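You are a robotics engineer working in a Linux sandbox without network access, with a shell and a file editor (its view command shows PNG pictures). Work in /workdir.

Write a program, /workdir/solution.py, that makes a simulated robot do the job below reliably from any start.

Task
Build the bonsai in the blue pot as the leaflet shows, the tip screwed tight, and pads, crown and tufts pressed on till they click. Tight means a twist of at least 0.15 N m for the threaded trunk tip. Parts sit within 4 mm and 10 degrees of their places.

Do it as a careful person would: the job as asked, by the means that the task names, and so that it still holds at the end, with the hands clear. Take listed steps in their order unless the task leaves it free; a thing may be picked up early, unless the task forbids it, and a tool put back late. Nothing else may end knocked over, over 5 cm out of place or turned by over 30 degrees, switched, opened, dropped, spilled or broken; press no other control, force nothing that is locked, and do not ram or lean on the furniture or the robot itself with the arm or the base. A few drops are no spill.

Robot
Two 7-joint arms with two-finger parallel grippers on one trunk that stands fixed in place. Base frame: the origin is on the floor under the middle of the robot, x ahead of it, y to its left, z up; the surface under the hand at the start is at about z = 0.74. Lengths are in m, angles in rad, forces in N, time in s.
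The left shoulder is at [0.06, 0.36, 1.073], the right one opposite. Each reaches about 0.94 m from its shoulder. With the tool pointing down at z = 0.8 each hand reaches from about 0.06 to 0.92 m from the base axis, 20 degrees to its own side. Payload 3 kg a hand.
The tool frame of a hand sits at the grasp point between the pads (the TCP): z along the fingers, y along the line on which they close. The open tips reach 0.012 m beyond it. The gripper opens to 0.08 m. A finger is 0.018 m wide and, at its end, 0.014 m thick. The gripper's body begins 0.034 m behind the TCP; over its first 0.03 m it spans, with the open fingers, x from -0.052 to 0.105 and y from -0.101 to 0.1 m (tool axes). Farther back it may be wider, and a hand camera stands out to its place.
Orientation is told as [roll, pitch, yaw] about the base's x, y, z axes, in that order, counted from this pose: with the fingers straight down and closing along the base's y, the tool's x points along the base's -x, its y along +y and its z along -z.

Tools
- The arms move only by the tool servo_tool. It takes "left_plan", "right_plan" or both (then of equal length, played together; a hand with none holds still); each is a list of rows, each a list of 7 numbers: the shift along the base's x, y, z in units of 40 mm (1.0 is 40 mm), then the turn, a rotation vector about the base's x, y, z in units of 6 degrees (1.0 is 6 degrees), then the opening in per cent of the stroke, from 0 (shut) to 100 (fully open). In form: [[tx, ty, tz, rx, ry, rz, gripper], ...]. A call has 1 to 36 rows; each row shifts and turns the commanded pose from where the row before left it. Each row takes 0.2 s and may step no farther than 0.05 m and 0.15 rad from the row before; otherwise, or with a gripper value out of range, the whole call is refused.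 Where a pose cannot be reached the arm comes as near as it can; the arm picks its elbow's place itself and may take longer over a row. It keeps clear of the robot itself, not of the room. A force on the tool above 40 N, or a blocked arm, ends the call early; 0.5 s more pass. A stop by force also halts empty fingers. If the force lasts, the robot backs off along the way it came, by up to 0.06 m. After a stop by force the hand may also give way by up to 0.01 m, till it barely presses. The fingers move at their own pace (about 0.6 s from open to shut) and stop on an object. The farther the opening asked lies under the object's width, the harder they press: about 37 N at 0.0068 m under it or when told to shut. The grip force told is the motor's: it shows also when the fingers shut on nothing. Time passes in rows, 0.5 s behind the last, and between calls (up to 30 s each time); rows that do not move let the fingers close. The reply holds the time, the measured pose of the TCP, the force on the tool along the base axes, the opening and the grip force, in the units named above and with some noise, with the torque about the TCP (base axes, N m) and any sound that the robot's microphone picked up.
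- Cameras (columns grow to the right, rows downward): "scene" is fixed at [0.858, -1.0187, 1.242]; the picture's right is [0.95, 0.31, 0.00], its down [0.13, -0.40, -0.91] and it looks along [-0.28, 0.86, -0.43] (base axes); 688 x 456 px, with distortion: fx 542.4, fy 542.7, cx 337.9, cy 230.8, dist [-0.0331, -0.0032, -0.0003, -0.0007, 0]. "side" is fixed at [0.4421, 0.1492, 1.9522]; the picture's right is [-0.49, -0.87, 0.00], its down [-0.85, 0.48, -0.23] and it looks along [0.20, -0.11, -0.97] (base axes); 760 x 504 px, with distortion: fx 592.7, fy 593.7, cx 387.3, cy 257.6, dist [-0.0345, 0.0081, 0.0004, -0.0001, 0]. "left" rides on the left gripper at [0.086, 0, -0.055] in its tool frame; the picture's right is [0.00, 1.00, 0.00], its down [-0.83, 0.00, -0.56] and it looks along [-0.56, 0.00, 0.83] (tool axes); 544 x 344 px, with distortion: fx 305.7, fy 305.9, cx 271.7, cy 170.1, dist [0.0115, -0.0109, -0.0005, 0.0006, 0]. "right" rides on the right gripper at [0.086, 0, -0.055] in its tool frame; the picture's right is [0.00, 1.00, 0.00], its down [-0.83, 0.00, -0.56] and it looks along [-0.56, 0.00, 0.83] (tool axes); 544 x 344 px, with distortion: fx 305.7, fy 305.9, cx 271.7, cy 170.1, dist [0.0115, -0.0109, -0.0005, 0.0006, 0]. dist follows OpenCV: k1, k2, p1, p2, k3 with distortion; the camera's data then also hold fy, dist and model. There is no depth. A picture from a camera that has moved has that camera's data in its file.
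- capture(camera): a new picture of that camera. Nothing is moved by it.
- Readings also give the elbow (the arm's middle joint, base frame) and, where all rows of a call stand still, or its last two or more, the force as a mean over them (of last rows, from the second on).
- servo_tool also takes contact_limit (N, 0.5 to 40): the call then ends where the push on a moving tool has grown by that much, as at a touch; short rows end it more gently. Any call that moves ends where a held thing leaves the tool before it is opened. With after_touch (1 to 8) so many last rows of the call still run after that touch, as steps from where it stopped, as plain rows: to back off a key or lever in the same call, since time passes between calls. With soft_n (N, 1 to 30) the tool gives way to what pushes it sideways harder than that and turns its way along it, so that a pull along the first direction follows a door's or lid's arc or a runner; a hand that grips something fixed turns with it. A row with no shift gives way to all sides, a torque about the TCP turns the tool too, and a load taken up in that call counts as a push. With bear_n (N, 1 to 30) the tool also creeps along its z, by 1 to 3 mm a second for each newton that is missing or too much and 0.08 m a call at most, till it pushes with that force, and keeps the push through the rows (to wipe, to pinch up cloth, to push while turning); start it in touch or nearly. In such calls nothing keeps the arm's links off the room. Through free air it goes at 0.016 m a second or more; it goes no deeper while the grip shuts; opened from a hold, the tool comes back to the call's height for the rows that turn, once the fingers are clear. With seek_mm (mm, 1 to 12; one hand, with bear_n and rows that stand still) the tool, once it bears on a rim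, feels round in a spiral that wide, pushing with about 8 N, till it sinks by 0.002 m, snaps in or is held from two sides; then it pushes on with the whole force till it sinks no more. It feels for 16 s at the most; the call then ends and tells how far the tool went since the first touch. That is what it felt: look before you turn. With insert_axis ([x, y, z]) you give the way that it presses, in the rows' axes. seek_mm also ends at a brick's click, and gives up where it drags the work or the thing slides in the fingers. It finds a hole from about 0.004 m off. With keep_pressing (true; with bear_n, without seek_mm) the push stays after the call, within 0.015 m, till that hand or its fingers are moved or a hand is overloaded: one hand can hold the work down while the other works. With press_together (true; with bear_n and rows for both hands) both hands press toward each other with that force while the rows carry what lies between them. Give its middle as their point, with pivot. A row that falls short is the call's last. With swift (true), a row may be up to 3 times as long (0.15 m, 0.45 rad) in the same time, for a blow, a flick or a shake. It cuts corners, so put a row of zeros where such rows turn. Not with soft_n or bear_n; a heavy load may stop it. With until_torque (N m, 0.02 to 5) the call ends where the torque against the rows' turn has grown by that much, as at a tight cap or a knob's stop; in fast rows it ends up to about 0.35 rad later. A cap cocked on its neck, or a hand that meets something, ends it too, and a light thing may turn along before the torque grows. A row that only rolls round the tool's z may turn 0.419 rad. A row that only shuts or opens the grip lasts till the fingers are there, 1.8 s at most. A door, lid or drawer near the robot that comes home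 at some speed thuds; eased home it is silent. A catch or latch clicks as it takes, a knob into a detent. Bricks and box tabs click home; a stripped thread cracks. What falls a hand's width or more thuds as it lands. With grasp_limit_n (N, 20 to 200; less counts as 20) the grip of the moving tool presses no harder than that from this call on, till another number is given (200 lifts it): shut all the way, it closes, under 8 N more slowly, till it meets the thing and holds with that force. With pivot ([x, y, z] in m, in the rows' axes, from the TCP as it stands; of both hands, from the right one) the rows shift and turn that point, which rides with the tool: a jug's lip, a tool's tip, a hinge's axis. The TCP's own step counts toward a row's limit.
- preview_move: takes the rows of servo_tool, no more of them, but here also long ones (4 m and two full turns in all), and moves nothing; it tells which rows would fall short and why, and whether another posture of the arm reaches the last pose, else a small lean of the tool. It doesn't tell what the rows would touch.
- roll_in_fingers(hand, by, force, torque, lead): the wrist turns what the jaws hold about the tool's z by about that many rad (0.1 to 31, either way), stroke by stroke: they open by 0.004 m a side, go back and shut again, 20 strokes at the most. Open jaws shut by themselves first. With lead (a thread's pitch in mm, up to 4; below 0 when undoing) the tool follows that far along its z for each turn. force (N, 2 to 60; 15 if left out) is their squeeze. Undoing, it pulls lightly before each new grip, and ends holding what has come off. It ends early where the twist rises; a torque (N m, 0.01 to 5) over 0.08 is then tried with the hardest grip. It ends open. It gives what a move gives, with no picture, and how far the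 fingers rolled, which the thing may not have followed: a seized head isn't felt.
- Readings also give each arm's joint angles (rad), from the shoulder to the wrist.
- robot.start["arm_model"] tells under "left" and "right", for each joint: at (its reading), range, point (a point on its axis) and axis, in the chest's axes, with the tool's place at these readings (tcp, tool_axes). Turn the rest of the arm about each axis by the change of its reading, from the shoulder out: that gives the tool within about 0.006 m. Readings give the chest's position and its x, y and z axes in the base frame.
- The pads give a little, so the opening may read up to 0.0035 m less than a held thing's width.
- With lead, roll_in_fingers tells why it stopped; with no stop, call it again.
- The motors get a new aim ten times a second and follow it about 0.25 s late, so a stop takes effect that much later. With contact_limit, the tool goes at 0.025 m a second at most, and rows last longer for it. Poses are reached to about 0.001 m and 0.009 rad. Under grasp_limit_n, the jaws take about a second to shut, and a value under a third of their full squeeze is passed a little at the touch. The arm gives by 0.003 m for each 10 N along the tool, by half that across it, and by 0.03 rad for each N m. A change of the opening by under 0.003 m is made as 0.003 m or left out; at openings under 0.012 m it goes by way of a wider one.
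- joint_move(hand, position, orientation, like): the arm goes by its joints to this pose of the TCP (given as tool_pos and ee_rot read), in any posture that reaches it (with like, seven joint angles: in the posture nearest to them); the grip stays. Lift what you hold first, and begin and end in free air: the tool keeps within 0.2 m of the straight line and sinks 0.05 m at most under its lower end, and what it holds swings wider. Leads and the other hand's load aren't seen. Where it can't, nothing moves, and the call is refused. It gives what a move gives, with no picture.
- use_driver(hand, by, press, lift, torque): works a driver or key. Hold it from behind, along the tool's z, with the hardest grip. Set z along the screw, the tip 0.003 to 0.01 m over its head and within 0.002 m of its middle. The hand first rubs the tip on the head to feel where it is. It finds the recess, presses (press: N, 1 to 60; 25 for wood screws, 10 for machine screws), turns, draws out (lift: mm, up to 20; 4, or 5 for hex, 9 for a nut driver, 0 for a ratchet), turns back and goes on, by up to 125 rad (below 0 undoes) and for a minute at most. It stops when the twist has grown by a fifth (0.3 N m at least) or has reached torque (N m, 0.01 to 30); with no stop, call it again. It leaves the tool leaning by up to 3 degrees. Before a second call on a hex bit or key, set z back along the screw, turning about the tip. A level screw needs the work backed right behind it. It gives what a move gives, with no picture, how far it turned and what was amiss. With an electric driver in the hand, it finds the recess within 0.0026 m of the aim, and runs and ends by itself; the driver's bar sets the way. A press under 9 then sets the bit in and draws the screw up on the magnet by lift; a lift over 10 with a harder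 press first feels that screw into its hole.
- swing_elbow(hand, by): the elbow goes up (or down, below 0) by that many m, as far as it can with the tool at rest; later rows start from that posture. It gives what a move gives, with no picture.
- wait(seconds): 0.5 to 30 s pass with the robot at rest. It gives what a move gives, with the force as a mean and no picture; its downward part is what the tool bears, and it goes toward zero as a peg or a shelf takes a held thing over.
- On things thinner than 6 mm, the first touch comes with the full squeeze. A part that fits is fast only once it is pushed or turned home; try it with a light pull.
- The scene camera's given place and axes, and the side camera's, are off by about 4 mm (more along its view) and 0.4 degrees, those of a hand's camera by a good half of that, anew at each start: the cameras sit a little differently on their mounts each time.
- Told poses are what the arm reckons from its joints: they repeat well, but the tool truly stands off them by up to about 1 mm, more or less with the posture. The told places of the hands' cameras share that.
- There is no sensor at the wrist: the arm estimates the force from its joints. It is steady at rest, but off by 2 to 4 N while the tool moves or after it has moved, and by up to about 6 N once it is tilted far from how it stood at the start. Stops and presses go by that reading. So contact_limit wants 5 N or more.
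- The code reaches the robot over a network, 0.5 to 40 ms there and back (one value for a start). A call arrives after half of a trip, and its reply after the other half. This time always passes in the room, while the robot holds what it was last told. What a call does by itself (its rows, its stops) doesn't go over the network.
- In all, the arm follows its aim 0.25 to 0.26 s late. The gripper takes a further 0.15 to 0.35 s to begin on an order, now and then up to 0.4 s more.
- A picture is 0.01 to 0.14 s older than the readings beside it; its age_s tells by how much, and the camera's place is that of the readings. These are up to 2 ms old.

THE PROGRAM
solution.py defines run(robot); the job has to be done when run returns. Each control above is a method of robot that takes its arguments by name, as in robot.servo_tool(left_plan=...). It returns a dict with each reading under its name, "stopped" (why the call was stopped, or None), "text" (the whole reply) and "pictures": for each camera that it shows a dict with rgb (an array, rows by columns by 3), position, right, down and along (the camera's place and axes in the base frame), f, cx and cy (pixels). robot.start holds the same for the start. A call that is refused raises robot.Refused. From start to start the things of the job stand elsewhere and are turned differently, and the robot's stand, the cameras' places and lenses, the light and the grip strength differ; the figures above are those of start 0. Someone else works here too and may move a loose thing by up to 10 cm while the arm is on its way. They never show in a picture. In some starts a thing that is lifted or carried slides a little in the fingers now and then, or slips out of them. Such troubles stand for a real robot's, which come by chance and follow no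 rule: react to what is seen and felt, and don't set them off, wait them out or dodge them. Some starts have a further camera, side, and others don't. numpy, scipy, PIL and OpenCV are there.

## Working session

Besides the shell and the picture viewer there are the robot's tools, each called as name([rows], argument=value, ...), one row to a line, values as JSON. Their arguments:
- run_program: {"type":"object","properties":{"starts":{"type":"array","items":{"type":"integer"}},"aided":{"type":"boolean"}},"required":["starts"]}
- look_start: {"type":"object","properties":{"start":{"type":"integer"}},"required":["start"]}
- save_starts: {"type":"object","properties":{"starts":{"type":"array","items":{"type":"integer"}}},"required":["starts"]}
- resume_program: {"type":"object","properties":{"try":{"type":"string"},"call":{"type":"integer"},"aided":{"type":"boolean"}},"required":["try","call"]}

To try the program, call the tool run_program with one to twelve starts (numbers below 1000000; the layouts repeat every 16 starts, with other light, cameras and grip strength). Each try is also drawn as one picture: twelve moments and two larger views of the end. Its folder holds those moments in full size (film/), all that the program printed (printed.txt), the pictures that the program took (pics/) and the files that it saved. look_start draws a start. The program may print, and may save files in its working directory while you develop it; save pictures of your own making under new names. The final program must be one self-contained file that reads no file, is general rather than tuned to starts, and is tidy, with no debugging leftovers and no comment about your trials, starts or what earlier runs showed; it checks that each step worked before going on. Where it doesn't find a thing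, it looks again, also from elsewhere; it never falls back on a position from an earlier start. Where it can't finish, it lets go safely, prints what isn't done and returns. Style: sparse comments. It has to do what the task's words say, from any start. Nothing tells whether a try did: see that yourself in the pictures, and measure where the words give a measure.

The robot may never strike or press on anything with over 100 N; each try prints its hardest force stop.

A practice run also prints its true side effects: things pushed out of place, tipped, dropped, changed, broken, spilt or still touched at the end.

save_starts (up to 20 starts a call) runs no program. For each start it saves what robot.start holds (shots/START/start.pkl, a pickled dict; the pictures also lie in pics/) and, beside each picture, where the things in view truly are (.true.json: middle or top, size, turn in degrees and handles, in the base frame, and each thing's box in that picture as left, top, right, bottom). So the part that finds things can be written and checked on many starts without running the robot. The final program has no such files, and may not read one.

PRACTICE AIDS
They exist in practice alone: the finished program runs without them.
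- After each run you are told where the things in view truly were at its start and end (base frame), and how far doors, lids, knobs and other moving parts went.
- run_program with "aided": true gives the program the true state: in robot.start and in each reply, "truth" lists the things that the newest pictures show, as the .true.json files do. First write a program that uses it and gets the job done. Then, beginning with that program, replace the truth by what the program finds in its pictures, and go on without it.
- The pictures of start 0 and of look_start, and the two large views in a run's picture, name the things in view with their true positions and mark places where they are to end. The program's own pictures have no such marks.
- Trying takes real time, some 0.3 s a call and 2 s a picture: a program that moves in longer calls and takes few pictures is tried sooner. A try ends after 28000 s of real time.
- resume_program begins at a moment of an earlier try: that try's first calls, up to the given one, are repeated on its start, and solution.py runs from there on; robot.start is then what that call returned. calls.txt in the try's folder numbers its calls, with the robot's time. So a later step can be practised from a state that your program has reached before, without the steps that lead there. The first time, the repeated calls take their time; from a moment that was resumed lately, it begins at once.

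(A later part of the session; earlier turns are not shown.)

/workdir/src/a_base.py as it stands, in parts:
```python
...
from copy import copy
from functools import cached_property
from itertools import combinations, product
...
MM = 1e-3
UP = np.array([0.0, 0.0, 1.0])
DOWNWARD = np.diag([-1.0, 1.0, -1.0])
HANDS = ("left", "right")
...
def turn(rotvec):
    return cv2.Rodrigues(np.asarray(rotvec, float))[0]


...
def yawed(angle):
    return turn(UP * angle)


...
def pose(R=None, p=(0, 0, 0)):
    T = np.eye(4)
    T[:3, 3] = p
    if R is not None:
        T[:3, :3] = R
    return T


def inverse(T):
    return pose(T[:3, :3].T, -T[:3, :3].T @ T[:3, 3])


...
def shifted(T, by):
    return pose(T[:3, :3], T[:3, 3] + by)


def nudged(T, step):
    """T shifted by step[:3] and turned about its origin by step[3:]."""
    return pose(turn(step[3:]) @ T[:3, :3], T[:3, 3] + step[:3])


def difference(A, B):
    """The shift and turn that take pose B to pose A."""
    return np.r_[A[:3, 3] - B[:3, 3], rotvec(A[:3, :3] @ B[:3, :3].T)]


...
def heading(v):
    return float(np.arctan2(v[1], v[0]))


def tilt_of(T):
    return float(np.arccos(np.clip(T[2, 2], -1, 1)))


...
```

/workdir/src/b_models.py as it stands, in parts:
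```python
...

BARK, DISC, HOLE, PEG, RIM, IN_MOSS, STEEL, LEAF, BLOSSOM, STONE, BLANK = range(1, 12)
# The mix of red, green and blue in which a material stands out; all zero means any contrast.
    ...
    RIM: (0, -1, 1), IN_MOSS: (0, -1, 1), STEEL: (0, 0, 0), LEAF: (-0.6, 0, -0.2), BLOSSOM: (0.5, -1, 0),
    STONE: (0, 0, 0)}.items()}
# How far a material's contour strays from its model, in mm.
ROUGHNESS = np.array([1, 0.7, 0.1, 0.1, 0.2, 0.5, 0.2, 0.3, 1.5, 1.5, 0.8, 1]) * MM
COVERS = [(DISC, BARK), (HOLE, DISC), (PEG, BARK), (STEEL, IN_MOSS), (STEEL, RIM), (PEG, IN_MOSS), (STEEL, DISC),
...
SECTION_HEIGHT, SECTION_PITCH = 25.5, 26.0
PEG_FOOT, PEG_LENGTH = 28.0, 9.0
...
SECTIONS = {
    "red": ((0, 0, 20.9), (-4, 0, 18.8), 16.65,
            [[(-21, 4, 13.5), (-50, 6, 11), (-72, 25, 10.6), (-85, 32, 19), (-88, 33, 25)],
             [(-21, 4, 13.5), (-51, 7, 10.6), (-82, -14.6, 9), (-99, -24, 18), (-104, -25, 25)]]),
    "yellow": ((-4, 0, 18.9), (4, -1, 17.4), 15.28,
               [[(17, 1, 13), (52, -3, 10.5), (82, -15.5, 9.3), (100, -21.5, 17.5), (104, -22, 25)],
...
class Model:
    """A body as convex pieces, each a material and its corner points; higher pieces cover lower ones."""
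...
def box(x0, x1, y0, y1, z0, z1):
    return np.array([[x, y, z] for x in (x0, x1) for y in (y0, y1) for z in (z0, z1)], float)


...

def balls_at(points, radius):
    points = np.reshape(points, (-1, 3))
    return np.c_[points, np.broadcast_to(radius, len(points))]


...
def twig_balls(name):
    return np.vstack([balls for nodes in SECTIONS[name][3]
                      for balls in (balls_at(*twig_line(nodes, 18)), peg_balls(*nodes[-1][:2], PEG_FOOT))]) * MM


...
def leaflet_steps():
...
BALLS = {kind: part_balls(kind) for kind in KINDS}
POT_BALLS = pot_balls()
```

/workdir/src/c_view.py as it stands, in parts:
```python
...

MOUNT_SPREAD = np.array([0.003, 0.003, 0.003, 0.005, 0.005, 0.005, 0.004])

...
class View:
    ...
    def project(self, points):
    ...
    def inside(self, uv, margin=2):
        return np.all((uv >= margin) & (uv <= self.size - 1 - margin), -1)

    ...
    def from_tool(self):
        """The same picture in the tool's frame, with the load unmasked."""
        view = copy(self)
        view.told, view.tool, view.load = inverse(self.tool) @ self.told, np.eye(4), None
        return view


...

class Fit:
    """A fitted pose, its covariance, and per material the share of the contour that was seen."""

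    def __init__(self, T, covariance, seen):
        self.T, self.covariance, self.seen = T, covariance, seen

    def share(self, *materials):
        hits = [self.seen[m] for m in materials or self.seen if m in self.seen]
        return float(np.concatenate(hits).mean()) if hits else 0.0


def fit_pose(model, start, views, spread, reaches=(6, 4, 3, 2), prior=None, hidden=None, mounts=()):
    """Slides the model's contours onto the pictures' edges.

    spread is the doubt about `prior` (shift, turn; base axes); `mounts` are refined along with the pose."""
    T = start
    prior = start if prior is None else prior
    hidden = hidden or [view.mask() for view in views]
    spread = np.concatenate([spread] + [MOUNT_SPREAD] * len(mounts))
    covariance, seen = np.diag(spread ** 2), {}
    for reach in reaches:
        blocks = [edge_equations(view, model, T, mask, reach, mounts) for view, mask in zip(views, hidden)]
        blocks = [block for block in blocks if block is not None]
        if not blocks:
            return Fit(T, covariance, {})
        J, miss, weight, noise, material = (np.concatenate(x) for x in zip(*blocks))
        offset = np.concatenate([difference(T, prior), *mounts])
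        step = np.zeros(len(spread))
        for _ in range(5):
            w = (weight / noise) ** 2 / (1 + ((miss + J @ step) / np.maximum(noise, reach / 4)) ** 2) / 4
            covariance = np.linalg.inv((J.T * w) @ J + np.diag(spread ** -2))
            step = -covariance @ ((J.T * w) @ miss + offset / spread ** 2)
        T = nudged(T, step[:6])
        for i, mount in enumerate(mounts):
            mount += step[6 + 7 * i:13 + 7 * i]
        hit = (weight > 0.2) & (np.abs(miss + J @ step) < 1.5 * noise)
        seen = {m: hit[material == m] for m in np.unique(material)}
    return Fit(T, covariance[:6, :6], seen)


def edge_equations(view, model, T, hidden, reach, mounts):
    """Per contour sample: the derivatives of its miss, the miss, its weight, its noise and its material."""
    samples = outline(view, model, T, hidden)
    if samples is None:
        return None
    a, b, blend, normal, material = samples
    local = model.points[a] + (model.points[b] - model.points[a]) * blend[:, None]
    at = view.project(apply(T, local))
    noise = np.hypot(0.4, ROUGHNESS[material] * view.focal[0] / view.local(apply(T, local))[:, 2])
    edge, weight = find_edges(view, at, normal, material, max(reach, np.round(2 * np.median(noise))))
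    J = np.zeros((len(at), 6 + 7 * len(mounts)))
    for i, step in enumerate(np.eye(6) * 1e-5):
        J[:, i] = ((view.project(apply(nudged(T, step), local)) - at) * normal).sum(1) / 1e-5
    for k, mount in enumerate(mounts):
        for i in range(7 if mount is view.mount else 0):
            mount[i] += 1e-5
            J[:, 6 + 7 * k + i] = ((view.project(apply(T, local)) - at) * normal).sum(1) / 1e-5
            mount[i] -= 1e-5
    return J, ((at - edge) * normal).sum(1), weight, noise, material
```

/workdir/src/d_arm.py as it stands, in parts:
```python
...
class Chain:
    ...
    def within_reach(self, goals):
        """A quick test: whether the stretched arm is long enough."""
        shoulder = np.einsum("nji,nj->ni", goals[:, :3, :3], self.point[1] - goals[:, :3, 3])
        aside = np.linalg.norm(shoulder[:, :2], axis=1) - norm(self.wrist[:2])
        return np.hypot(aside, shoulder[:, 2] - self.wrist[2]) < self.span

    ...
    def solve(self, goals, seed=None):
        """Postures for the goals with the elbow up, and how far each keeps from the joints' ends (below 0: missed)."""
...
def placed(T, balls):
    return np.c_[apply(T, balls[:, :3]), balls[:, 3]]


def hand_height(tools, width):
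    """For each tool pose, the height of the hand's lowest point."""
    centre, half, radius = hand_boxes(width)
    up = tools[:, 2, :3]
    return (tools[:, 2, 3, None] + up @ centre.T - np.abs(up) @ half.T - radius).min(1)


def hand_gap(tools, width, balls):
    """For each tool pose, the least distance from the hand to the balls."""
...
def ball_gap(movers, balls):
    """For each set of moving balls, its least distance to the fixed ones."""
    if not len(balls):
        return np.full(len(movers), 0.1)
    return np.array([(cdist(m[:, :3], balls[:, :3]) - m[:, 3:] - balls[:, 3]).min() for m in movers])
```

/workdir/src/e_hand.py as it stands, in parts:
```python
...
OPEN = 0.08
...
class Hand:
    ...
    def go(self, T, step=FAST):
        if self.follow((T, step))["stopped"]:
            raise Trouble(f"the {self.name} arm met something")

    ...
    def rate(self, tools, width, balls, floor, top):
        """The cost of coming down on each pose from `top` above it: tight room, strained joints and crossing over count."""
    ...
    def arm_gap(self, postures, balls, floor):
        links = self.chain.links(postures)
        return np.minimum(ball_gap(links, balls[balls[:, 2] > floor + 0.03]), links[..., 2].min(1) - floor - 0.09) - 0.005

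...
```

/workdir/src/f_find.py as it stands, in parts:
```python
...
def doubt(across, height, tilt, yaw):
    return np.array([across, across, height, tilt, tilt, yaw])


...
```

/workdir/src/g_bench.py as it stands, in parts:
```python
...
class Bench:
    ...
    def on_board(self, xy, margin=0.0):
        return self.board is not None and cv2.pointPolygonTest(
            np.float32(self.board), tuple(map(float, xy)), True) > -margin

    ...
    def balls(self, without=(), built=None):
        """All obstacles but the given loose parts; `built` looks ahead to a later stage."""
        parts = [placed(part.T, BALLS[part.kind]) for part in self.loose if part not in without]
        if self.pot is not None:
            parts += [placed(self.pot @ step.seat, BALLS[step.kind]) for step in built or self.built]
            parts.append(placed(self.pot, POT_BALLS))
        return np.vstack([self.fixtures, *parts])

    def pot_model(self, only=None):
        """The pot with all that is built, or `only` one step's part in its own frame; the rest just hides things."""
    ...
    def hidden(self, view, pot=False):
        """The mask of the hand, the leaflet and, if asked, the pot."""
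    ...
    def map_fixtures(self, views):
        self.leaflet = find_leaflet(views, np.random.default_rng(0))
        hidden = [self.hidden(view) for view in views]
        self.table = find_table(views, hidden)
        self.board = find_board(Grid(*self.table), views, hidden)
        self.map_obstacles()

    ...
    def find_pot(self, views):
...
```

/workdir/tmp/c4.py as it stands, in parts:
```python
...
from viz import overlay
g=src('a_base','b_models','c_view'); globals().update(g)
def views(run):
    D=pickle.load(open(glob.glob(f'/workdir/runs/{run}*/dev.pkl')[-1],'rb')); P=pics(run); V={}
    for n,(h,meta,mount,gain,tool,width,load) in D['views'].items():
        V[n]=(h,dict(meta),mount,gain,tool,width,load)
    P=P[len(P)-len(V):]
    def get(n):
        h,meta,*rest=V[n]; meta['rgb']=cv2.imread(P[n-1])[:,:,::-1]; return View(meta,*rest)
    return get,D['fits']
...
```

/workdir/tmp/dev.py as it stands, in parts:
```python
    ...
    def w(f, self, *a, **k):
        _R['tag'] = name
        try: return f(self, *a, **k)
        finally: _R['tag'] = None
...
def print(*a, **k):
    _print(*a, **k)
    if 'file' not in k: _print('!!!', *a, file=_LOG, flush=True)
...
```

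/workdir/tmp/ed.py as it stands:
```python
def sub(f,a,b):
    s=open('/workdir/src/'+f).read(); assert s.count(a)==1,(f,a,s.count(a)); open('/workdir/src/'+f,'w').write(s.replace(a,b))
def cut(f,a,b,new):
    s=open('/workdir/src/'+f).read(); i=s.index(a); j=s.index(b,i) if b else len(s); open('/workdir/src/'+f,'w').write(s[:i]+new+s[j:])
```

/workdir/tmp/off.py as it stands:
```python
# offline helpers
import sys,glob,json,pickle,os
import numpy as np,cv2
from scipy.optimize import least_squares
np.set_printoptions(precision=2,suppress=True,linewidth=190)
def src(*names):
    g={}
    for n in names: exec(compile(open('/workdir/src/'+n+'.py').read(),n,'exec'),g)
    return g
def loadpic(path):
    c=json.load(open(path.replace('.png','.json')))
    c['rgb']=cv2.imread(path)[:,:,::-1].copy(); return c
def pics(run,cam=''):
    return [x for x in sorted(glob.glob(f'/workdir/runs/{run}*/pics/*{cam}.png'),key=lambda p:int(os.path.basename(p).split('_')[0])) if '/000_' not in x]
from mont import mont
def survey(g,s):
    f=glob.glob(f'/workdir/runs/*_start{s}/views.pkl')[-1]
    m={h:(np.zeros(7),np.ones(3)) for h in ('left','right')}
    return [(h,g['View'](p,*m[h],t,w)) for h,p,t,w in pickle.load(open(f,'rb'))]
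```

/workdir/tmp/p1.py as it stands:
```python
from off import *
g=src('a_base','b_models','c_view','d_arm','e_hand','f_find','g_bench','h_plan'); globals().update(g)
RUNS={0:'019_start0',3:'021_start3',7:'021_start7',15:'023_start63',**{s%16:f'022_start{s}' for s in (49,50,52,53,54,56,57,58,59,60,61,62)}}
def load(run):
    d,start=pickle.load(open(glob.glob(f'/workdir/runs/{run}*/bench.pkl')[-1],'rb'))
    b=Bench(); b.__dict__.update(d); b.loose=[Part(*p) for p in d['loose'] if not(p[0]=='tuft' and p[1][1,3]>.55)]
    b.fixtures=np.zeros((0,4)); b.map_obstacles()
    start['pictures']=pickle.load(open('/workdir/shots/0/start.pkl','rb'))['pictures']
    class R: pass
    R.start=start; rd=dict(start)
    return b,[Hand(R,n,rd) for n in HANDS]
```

```bash
cd /workdir && rm -rf src_bak2 && cp -r src src_bak2 && cd tmp && cat > e1.py <<'EOF'
from ed import *
sub('a_base.py','from functools import cached_property','from functools import cache, cached_property')
sub('b_models.py','BARK, DISC, HOLE, PEG, RIM, IN_MOSS, STEEL, LEAF, BLOSSOM, STONE, BLANK = range(1, 12)','BARK, DISC, HOLE, PEG, RIM, IN_MOSS, STEEL, LEAF, BLOSSOM, STONE, FINGER, BLANK = range(1, 13)')
sub('b_models.py','    STONE: (0, 0, 0)}.items()}','    STONE: (0, 0, 0), FINGER: (-0.33, -0.33, -0.33)}.items()}')
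sub('b_models.py','1.5, 1.5, 0.8, 1]) * MM','1.5, 1.5, 0.8, 0.2, 1]) * MM')
sub('b_models.py','''def balls_at(points, radius):''','''def finger_model(width):
    """The fingers' edges that their own camera sees against the table."""
    y, pieces = width / 2 / MM, []
    for s in (-1, 1):
        pieces += [(FINGER, box(8.61, 8.61, s * (y + 1), s * (y + 9.61), -6.05, 9.27)),
                   (FINGER, box(-8.61, 8.61, s * (y + 1), s * (y + 8.38), -6.05, -6.05)),
                   (BLANK, box(-10, 10, s * (y - 2), s * (y + 2.5), -9, 11))]
    return Model(pieces)


def balls_at(points, radius):''')
sub('c_view.py','0.005, 0.005, 0.005, 0.004])','0.005, 0.005, 0.005, 0.0015])')
sub('c_view.py','''prior=None, hidden=None, mounts=()):''','''hidden=None, mounts=(), fingers=False):''')
sub('c_view.py','''    spread is the doubt about `prior` (shift, turn; base axes); `mounts` are refined along with the pose."""
    T = start
    prior = start if prior is None else prior
''','''    spread is the doubt about the start (shift, turn); `mounts` are refined too, if asked with the fingers' help."""
    T = start
''')
sub('c_view.py','''        blocks = [block for block in blocks if block is not None]
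''','''        blocks += [edge_equations(view.from_tool(), finger_model(view.width), None, None, reach, mounts)
                   for view in views if fingers]
        blocks = [block for block in blocks if block is not None]
''')
sub('c_view.py','difference(T, prior)','difference(T, start)')
sub('c_view.py','''    """Per contour sample: the derivatives of its miss, the miss, its weight, its noise and its material."""
''','''    """Per contour sample: its miss's derivatives, the miss, its weight, noise and material. No T: a fixed model."""
    steps, T = ([], np.eye(4)) if T is None else (np.eye(6) * 1e-5, T)
''')
sub('c_view.py','for i, step in enumerate(np.eye(6) * 1e-5):','for i, step in enumerate(steps):')
cut('c_view.py','class Fit:','def fit_pose','''class Fit:
    """A fitted pose, and for each contour sample its material and whether it was seen."""

    def __init__(self, T, material=(), seen=()):
        self.T, self.material, self.seen = T, np.array(material), np.array(seen)

    def share(self, *materials):
        seen = self.seen[np.isin(self.material, materials)] if materials else self.seen
        return float(seen.mean()) if len(seen) else 0.0


''')
sub('c_view.py','''    covariance, seen = np.diag(spread ** 2), {}
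''','')
sub('c_view.py','return Fit(T, covariance, {})','return Fit(T)')
sub('c_view.py','''            covariance = np.linalg.inv((J.T * w) @ J + np.diag(spread ** -2))
            step = -covariance @ ((J.T * w) @ miss + offset / spread ** 2)
''','''            step = -np.linalg.solve((J.T * w) @ J + np.diag(spread ** -2), (J.T * w) @ miss + offset / spread ** 2)
''')
cut('c_view.py','        hit = (weight > 0.2)','def edge_equations','''    return Fit(T, material, (weight > 0.2) & (np.abs(miss + J @ step) < 1.5 * noise))


''')
EOF
python3 e1.py && cat > c7.py <<'EOF'
# calibration + per view shares, incl. moved pot
from c4 import *
import re
g2=src('a_base','b_models','c_view','d_arm','e_hand','f_find','g_bench'); globals().update(g2); g=g2
for run in sys.argv[1:]:
    D=pickle.load(open(glob.glob(f'/workdir/runs/{run}*/dev.pkl')[-1],'rb'))['views']; get,_=views(run)
    m=[np.zeros(7),np.zeros(7)]; vs=[]
    for n in range(1,21):
        if n not in D: continue
        v=get(n); v.__class__=View; v.mount=m[HANDS.index(D[n][0])]; v.gain=D[max(k for k in D if D[k][0]==D[n][0])][3]; vs.append(v)
    b=Bench(); b.map_fixtures(vs[:12]); b.find_pot(vs[:12])
    near=vs[12:]+[v for v in vs[:12] if v.inside(v.project(b.pot[:3,3]),30)]; hid=[b.hidden(v) for v in near]
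    for fingers in (False,True):
        fit=fit_pose(b.pot_model(),b.pot,near,doubt(.005,.003,.003,.05),(8,8,6,4,3,2),hid,m,fingers); b.pot=fit.T
    print(run,b.pot[:3,3]*1e3,m[0]*1e3,m[1]*1e3,round(fit.share(FINGER),2))
    print('   ',[round(fit_pose(b.pot_model(),b.pot,[v],doubt(*[1e-4]*4),(2,),[h]).share(),2) for v,h in zip(near,hid)])
    print('    moved',[round(f.share(),2) for d in ([.01,0,0],[0,.01,0],[.02,0,0],[0,.03,0],[.05,.05,0]) for f in [fit_pose(b.pot_model(),shifted(b.pot,d),near[:1],doubt(0.0015, 0.0004, 0.001, 0.015), (8, 5, 3, 2))]],flush=True)
EOF
python3 c7.py 024 022_start57 022_start58 021_start7 & python3 c7.py 022_start49 022_start52 022_start60 023; wait
```

```text
024 [ 607.49 -198.14  741.02] [ 1.88 -0.07 -5.63 -3.47  5.72  1.06 -0.67] [ 3.09  0.6   3.57  1.77  0.54  1.89 -1.38] 0.68
    [0.95, 0.96, 0.95, 0.96, 0.96, 0.94, 0.97, 0.95, 0.88, 0.8, 0.85, 0.89, 0.94, 0.9]
    moved [0.95, 0.94, 0.03, 0.04, 0.04]
022_start49 [ 608.06 -197.97  740.23] [ 2.32  1.13  1.96 -0.69  1.04 -1.69 -0.89] [-0.61 -0.49  3.12 -0.64  5.66  2.99  1.87] 0.83
    [0.97, 0.95, 0.95, 0.96, 0.96, 0.96, 0.95, 0.96, 0.93, 0.7, 0.89, 0.9, 0.96, 0.97]
    moved [0.3, 0.97, 0.2, 0.11, 0.06]
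022_start52 [745.25  70.13 740.65] [ 0.13  0.44  1.88 -1.89  2.6  -6.3  -0.58] [ 0.52 -0.06 -4.03 -0.01  0.88  2.71  2.19] 0.71
    [0.87, 0.84, 0.93, 0.96, 0.93, 0.9, 0.86, 0.91, 0.9, 0.9, 0.94, 0.83, 0.93]
    moved [0.96, 0.97, 0.24, 0.37, 0.02]
022_start57 [633.24 -80.41 742.46] [ 0.12  1.14 -5.06  4.34 -1.5  -1.72 -3.62] [-2.32  3.22 -2.45  8.65 -2.17  3.28 -0.01] 0.48
    [0.95, 0.06, 0.05, 0.03, 0.02, 0.03, 0.04, 0.02, 0.94, 0.99, 0.85, 0.96, 0.96]
    moved [0.95, 0.95, 0.42, 0.26, 0.04]
022_start58 [645.55  20.22 740.81] [ 0.61 -1.3  -2.42 -5.07  2.1  -2.16  0.25] [ 0.21  1.13  3.12 -3.23 -2.02 -4.18 -0.4 ] 0.72
    [0.95, 0.94, 0.96, 0.95, 0.96, 0.95, 0.95, 0.96, 0.94, 0.97, 0.92, 0.82]
    moved [0.96, 0.96, 0.27, 0.4, 0.03]
022_start60 [751.19 -43.03 739.31] [-0.13  2.24 -3.54 -1.28 -1.05 -1.9   1.85] [-1.23  1.09 -1.4   1.18  5.47 -2.16  2.56] 0.72
    [0.7, 0.76, 0.88, 0.91, 0.96, 0.9, 0.96, 0.94, 0.9, 0.99, 0.92, 0.96]
    moved [0.96, 0.96, 0.4, 0.04, 0.03]
021_start7 [590.79  15.13 742.52] [-0.08  1.31  1.1  -9.73  1.01 -0.01 -2.43] [ 3.2   0.62  0.52 -1.74 -2.15  0.23 -5.74] 0.72
    [0.94, 0.93, 0.92, 0.95, 0.93, 0.91, 0.94, 0.83, 0.96, 0.91, 0.96, 0.84]
    moved [0.94, 0.94, 0.24, 0.39, 0.03]
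023 [645.63  20.57 739.71] [ 0.25 -2.31 -5.35 -1.59  6.27  1.68  0.39] [ 0.13  0.45 -0.3  -2.61  1.62 -0.    1.91] 0.66
    [0.94, 0.96, 0.93, 0.96, 0.95, 0.88, 0.93, 0.96, 0.9, 0.75, 0.88, 0.93]
    moved [0.96, 0.95, 0.24, 0.42, 0.03]
```

```bash
cd /workdir && cat > src/h_plan.py <<'EOF'


# ---------------------------------------------------------------- choosing how to carry a part

# the height on a part's axis at which the pads close, and its width there, in mm
GRIPS = {"large rock": (19, 36), "medium rock": (15, 28.5), "small rock": (13, 22.5), "tuft": (9, 28), "pad": (9, 51.5),
         "crown": (11, 57.5), "tip": (9, 26.5), "red": (14, 41), "yellow": (14, 37.5), "blue": (14, 35),
         "white": (14, 32), "orange": (14, 29.5)}
COLLAR_WIDTH, ROD_WIDTH = 0.013, 0.009
PLAY_TO_PICK, PLAY_TO_LEAVE = 0.009, 0.005
HIGH, LOW = 0.11, 0.045  # heights to look from
YAWS = np.array([pose(yawed(yaw)) for yaw in np.radians(np.arange(0, 360, 10))])


def grip_point(kind):
    height = GRIPS[kind][0]
    foot, top = np.array(SECTIONS[kind][:2])[:, :2] if kind in SECTIONS else np.zeros((2, 2))
    return np.r_[foot + (top - foot) * height / SECTION_HEIGHT, height] * MM


class Hold:
    """A part's pose in the tool frame, its width there, and how far above its seat the hand has to let it go."""

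    def __init__(self, cost, T, width, drop=0.0):
        self.cost, self.T, self.width, self.drop = cost, T, width, drop


def holds_at(point, width, turns, leans, touches):
    """Holds of a point; `touches` are where it meets the pads, as the tool's x and z in mm."""
    for lean, (x, z), (cost, R) in product(leans, touches, turns):
        R = turn([0, np.radians(lean), 0]) @ DOWNWARD @ R
        yield Hold(cost + abs(lean) / 90 + (abs(x) + z - 2.5) / 12, pose(R, np.array([x, 0, z]) * MM - R @ point), width)


def round_holds(kind, rough):
    leans = [0, *(s * lean for lean in (8, 15, 22, 29, 36, 43, 55, 65, 75, 85, 95, 105, 115) for s in (-1, 1))]
    turns = [(0.0, np.eye(3))] + [(1.0, turn([roll, 0, 0])) for roll in (-0.2, 0.2) if rough]
    return holds_at(grip_point(kind), GRIPS[kind][1] * MM, turns, leans, [(0, 2.5), (0, 5), (0, 7.5), (-4, 8), (4, 8)])


def section_holds(kind, rough):
    # a slanted trunk tips in jaws that close along its slant
    slants = np.abs(YAWS[:, 1, :2] @ np.subtract(*SECTIONS[kind][:2])[:2])
    turns = [(0.1 * slant + (slant > 1.8), T[:3, :3]) for slant, T in zip(slants, YAWS) if rough or slant < 1.8]
    leans = (0, -15, 15, -28, 28, -41)
    groups = [(holds_at(grip_point(kind), GRIPS[kind][1] * MM, turns, leans, [(0, 2.5), (0, 5), (0, 8), (0, 11)]),
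               twig_balls(kind))]
    for nodes in SECTIONS[kind][3] if rough else ():
        collar = np.r_[nodes[-1][:2], PEG_FOOT - 1.5] * MM
        groups.append((holds_at(collar, COLLAR_WIDTH, [(1.5, T[:3, :3]) for T in YAWS], leans, [(0, 7)]), BALLS[kind]))
    for group, body in groups:
        for hold in group:
            tools = np.array([shifted(inverse(hold.T), UP * rise) for rise in (0, 0.012, 0.03)])
            if hand_gap(tools, hold.width + PLAY_TO_PICK, body).min() > 0.0025:
                yield hold


def drop_of(hold, entry):
    """How far a section is above its seat when the rod through it comes near the hand."""
    depths = np.arange(0.03, entry, 0.003)
    tools = np.array([shifted(inverse(hold.T), -UP * depth) for depth in depths]).reshape(-1, 4, 4)
    blocked = depths[hand_gap(tools, OPEN, balls_at([0, 0, 0], 0.0055)) < 0.002]
    return entry - blocked[0] + 0.003 if len(blocked) else 0.0


@cache
def holds(kind, entry=None):
    """The ways to hold a part for a seat with that entry, or else just to move it aside; the best first."""
    options = list((section_holds if kind in SECTIONS else round_holds)(kind, entry is None))
    for hold in options if entry and kind in SECTIONS else ():
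        hold.drop = drop_of(hold, entry)
        hold.cost += hold.drop / 0.05
    return sorted(options, key=lambda hold: hold.cost)


def equivalents(kind, T):
    """The poses that a part cannot be told from."""
    if kind in SECTIONS:
        return T[None]
    spins = YAWS if tilt_of(T) < 0.5 else np.vstack([YAWS, YAWS @ pose(yawed(np.radians(5)))])
    return pose(yawed(heading(T[:3, 2])) @ turn([0, tilt_of(T), 0]), T[:3, 3]) @ spins


class Visit:
    """Poses of a part, at one of which the hand is to take or leave it among these obstacles."""

    def __init__(self, poses, balls, floor, play=PLAY_TO_PICK, entry=0.0):
        self.poses, self.balls, self.floor, self.play, self.entry = poses, balls, floor, play, entry

    def costs(self, hand, hold):
        tools = pose(None, UP * hold.drop * (self.entry > 0)) @ self.poses @ inverse(hold.T)
        return hand.rate(tools, hold.width + self.play, self.balls, self.floor, HIGH + max(self.entry - hold.drop, 0))


class Plan:
    """A hand, its hold, and the part's poses at the first and the last visit."""

    def __init__(self, cost, hand, hold, poses):
        self.cost, self.hand, self.hold, self.start, self.goal = cost, hand, hold, poses[0], poses[-1]


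def plan_carry(hands, options, *visits):
    """The cheapest hand and hold that serve all the visits, or None."""
    best, least = None, np.inf
    for hold, hand in product(options, hands):
        if hold.cost > least - 0.1:
            break
        total, poses = hold.cost, []
        for visit in visits:
            costs = visit.costs(hand, hold)
            total += costs.min()
            poses.append(visit.poses[costs.argmin()])
            if total >= least:
                break
        else:
            best, least = Plan(total, hand, hold, poses), total
    return best
EOF
cd tmp && cat > p6.py <<'EOF'
from p1 import *
import time
def pick(b,hands,part,only=True):
    p=plan_carry(hands,holds(part.kind),Visit(equivalents(part.kind,part.T),b.balls(b.loose),b.floor))
    return p and round(float(p.cost),2)
def seat(b,hands,steps,i):
    s=steps[i]
    p=plan_carry(hands,holds(s.kind,s.entry),Visit(equivalents(s.kind,b.pot@s.seat),b.balls(b.loose,steps[:i]),b.floor,PLAY_TO_LEAVE,s.entry))
    return p and round(float(p.cost),2)
if __name__=='__main__':
  for L in map(int,sys.argv[1:]):
    t=time.time(); b,hands=load(RUNS[L]); steps=leaflet_steps()
    out=[(p.kind,(p.T[:2,3]*1e3).round().tolist(),r) for p in b.loose for r in [pick(b,hands,p)] if r is None or r>1.2]
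    seats=[(i,s.kind,r) for i,s in enumerate(steps) for r in [seat(b,hands,steps,i)] if r is None or r>1.4]
    print(L,f'{time.time()-t:.0f}s picks',out,'seats',seats,flush=True)
EOF
export OPENBLAS_NUM_THREADS=1; python3 p6.py 0 1 2 3 4 5 6 7 & python3 p6.py 8 9 10 11 12 13 14 15; wait
```

```text
0 28s picks [('tuft', [853.0, -23.0], None), ('tip', [516.0, 152.0], 1.89)] seats [(5, 'red', 1.77)]
8 32s picks [('orange', [712.0, -42.0], 1.46), ('tip', [681.0, 168.0], 2.7)] seats [(5, 'red', 1.63)]
1 29s picks [] seats [(5, 'red', 1.62)]
9 27s picks [] seats [(5, 'red', 2.05)]
2 23s picks [('white', [669.0, 428.0], 1.38)] seats [(5, 'red', 1.63)]
10 24s picks [('pad', [760.0, 50.0], 2.11), ('tip', [598.0, 204.0], 1.32)] seats [(5, 'red', 1.63)]
3 22s picks [('pad', [815.0, -25.0], 1.98), ('medium rock', [874.0, -17.0], 1.3)] seats [(5, 'red', 1.65)]
11 21s picks [] seats [(0, 'large rock', 1.66), (3, 'tuft', 1.69), (5, 'red', 1.62), (6, 'yellow', 1.42), (13, 'pad', None)]
12 23s picks [('blue', [588.0, 101.0], 1.39)] seats [(1, 'medium rock', 1.41), (5, 'red', 1.62), (6, 'yellow', 1.42), (13, 'pad', None)]
4 26s picks [('pad', [910.0, -230.0], 1.29), ('white', [847.0, 427.0], 2.03), ('tip', [861.0, -0.0], None)] seats [(5, 'red', 1.61), (6, 'yellow', 1.42)]
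13 27s picks [('tip', [655.0, 461.0], 1.49)] seats [(5, 'red', 2.05), (11, 'pad', None), (12, 'pad', 2.78)]
5 29s picks [('tip', [652.0, 57.0], 1.45)] seats [(5, 'red', 2.05)]
6 21s picks [] seats [(2, 'small rock', 1.7), (5, 'red', 2.05)]
14 29s picks [('small rock', [780.0, 29.0], 2.95)] seats [(5, 'red', 1.61)]
15 28s picks [('pad', [775.0, 72.0], 1.23), ('white', [897.0, 89.0], 2.4)] seats [(5, 'red', 1.62)]
7 34s picks [('tip', [717.0, 111.0], 2.42)] seats [(5, 'red', 1.62)]
```

```bash
cd /workdir/tmp && cat > p7.py <<'EOF'
from p6 import *
H={0:['tuft'],4:['tip'],11:[13,0,3],12:[13,1],13:[11,12],14:['small rock'],10:['pad']}
for L in map(int,sys.argv[1:]):
    b,hands=load(RUNS[L]); steps=leaflet_steps(); P=b.pot
    print(L,P[:2,3],np.degrees(heading(P[:3,0])))
    for d in [(0,0),(-.02,0),(-.04,0),(-.028,-.028),(0,-.04),(-.028,.028)]:
      row=[]
      for yaw in (-24,0,24):
        b.pot=nudged(P,np.r_[d,0,0,0,np.radians(yaw)]); r=[]
        for h in H[L]:
            if isinstance(h,int): r.append(seat(b,hands,steps,h))
            else: r.append(pick(b,hands,max((p for p in b.loose if p.kind==h and abs(p.T[1,3])<.1),key=lambda p:p.T[0,3])))
        walls=placed(b.pot,POT_BALLS)
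        way=[p.kind[:3] for p in b.loose if ball_gap([walls],placed(p.T,BALLS[p.kind]))[0]<.003]
        row.append((r,way,'B'*any(b.on_board(w[:2],.003) for w in walls)))
      print('  ',d,row,flush=True)
EOF
export OPENBLAS_NUM_THREADS=1; python3 p7.py 0 4 13 > o1.txt & python3 p7.py 11 12 > o2.txt; wait; cat o1.txt o2.txt
```

```text
0 [ 0.72 -0.03] -78.28950811605098
   (0, 0) [([None], [], ''), ([None], [], ''), ([None], [], '')]
   (-0.02, 0) [([None], [], ''), ([None], [], ''), ([None], ['med'], '')]
   (-0.04, 0) [([None], ['pad', 'med'], ''), ([None], ['med', 'lar'], ''), ([None], ['med'], '')]
   (-0.028, -0.028) [([None], [], ''), ([2.72], ['med'], ''), ([None], ['med'], '')]
   (0, -0.04) [([None], [], ''), ([None], [], ''), ([None], ['med'], '')]
   (-0.028, 0.028) [([None], ['pad'], ''), ([None], [], ''), ([None], ['lar'], '')]
4 [0.75 0.07] -89.98029445816557
   (0, 0) [([None], [], ''), ([None], [], ''), ([None], ['tip'], '')]
   (-0.02, 0) [([None], [], ''), ([None], [], ''), ([None], [], '')]
   (-0.04, 0) [([None], ['tuf', 'blu', 'sma'], ''), ([None], ['sma'], ''), ([None], ['lar'], '')]
   (-0.028, -0.028) [([None], ['sma'], ''), ([None], ['sma'], ''), ([None], [], '')]
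   (0, -0.04) [([None], ['sma'], ''), ([None], [], ''), ([None], [], '')]
   (-0.028, 0.028) [([None], ['tuf', 'blu'], ''), ([None], ['blu'], ''), ([None], ['blu', 'lar'], 'B')]
13 [0.73 0.07] 178.01414855427012
   (0, 0) [([0.68, None], [], 'B'), ([None, 2.78], [], ''), ([None, 0.31], [], '')]
   (-0.02, 0) [([0.5, None], ['med'], 'B'), ([None, 1.5], [], ''), ([None, 0.22], [], '')]
   (-0.04, 0) [([0.31, 1.32], ['med'], 'B'), ([1.37, 0.48], [], ''), ([1.19, 0.07], [], '')]
   (-0.028, -0.028) [([0.33, None], ['med'], ''), ([None, 1.5], ['med'], ''), ([None, 0.22], [], '')]
   (0, -0.04) [([0.65, None], ['med'], ''), ([None, 2.93], ['med'], ''), ([None, 0.39], ['sma', 'med'], '')]
   (-0.028, 0.028) [([0.52, 1.31], [], 'B'), ([1.35, 0.53], [], 'B'), ([1.23, 0.07], ['whi'], 'B')]
11 [0.76 0.07] 10.746574205300412
   (0, 0) [([1.73, 1.24, 1.19], [], ''), ([None, 1.66, 1.69], [], ''), ([1.46, 0.84, 2.09], [], '')]
   (-0.02, 0) [([1.37, 1.1, 0.9], [], ''), ([None, 1.46, 1.04], [], ''), ([0.9, 0.62, 1.13], [], '')]
   (-0.04, 0) [([1.29, 0.74, 0.9], [], ''), ([1.09, 1.11, 0.9], [], ''), ([0.33, 0.58, 0.9], [], '')]
   (-0.028, -0.028) [([1.29, 1.08, 0.92], [], ''), ([2.39, 1.24, 1.14], [], ''), ([0.86, 0.68, 1.23], [], '')]
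   (0, -0.04) [([1.44, 1.13, 1.36], [], ''), ([None, 1.58, 1.37], [], ''), ([1.59, 1.12, 1.82], ['tuf'], '')]
   (-0.028, 0.028) [([1.47, 0.74, 0.9], [], ''), ([1.15, 1.15, 0.9], [], ''), ([0.42, 0.58, 0.9], ['blu'], '')]
12 [ 0.75 -0.04] 22.91652527793317
   (0, 0) [([1.42, 1.67], [], ''), ([None, 1.41], [], ''), ([0.97, 1.06], [], '')]
   (-0.02, 0) [([1.29, 1.32], [], ''), ([1.95, 1.17], [], ''), ([0.53, 0.78], [], '')]
   (-0.04, 0) [([1.01, 1.03], [], ''), ([1.44, 1.03], [], ''), ([0.33, 0.78], [], '')]
   (-0.028, -0.028) [([1.17, 1.03], [], ''), ([1.43, 1.29], ['pad'], ''), ([0.54, 0.85], ['pad'], '')]
   (0, -0.04) [([1.29, 1.34], [], ''), ([None, 1.29], ['pad'], ''), ([1.16, 1.06], [], '')]
   (-0.028, 0.028) [([1.29, 1.29], [], ''), ([1.64, 1.03], [], ''), ([0.3, 0.78], [], '')]
```

```bash
cd /workdir/tmp && cat > p8.py <<'EOF'
from p6 import *
for L,k in ((0,'tuft'),(4,'tip')):
  b,hands=load(RUNS[L]); P=b.pot
  part=max((p for p in b.loose if p.kind==k and abs(p.T[1,3])<.1),key=lambda p:p.T[0,3]); st=equivalents(k,part.T)
  print(L,part.T[:3,3],part.T[:3,2])
  for d in [(0,0),(-.04,0),(-.08,0),(-.06,-.06),(-.06,.06),(0,-.1),(0,.1),(-.12,0),(-.16,0),(5,5)]:
    b.pot=shifted(P,[*d,0]); balls=b.balls(b.loose); rows=[]
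    for hold in holds(k):
      for h in hands:
        tools=st@inverse(hold.T); w=hold.width+PLAY_TO_PICK
        i=np.flatnonzero((hand_height(tools,w)>b.floor+.0012)&h.chain.within_reach(tools))
        if not len(i): continue
        q,s=h.chain.solve(tools[i]); ok=s>.05; i=i[ok]; q=q[ok]; s=s[ok]
        if not len(i): continue
        hg=hand_gap(tools[i],w,balls); ag=h.arm_gap(q,balls,b.floor)
        rows+=[(min(x,y),x,y,z,h.name,np.degrees(tilt_of(tools[j]@pose(DOWNWARD))),np.degrees(heading(tools[j][:3,2]))) for x,y,z,j in zip(hg,ag,s,i)]
    r=max(rows) if rows else None
    print('  ',d,len(rows),r and (np.round(np.array(r[1:3])*1e3),round(r[3],2),r[4],round(r[5]),round(r[6])),'besthand',rows and round(max(x[1] for x in rows)*1e3),flush=True)
EOF
python3 p8.py
```

```text
0 [ 0.85 -0.02  0.74] [0. 0. 1.]
   (0, 0) 38 (array([-9., 17.]), np.float64(0.19), 'left', 36, -30) besthand -8
   (-0.04, 0) 38 (array([-9., 10.]), np.float64(0.12), 'right', 43, 70) besthand 25
   (-0.08, 0) 38 (array([13., 26.]), np.float64(0.12), 'right', 43, 70) besthand 89
   (-0.06, -0.06) 38 (array([22., 18.]), np.float64(0.19), 'left', 36, -20) besthand 89
   (-0.06, 0.06) 38 (array([17., 16.]), np.float64(0.39), 'right', 36, 10) besthand 32
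   (0, -0.1) 38 (array([-5., 28.]), np.float64(0.13), 'left', 36, -10) besthand 8
   (0, 0.1) 38 (array([-6., 54.]), np.float64(0.1), 'right', 22, 30) besthand -6
   (-0.12, 0) 38 (array([48., 26.]), np.float64(0.12), 'right', 43, 70) besthand 102
   (-0.16, 0) 38 (array([114.,  30.]), np.float64(0.08), 'right', 36, 60) besthand 133
   (5, 5) 38 (array([89., 78.]), np.float64(0.11), 'right', 22, 20) besthand 128
4 [ 0.86 -0.    0.76] [-0.07  0.93 -0.36]
   (0, 0) 2 (array([-12.,  -8.]), np.float64(0.12), 'left', 40, -58) besthand -12
   (-0.04, 0) 2 (array([-10., -39.]), np.float64(0.12), 'left', 40, -58) besthand -10
   (-0.08, 0) 2 (array([ -9., -27.]), np.float64(0.18), 'left', 50, -61) besthand -4
   (-0.06, -0.06) 2 (array([-18.,  -5.]), np.float64(0.18), 'left', 50, -61) besthand -10
   (-0.06, 0.06) 2 (array([-18., -52.]), np.float64(0.18), 'left', 50, -61) besthand -10
   (0, -0.1) 2 (array([-11.,  27.]), np.float64(0.12), 'left', 40, -58) besthand -11
   (0, 0.1) 2 (array([-5., -5.]), np.float64(0.12), 'left', 40, -58) besthand -5
   (-0.12, 0) 2 (array([  0., -16.]), np.float64(0.18), 'left', 50, -61) besthand 7
   (-0.16, 0) 2 (array([ 0., -6.]), np.float64(0.18), 'left', 50, -61) besthand 7
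   (5, 5) 2 (array([ 7., 27.]), np.float64(0.12), 'left', 40, -58) besthand 7
```

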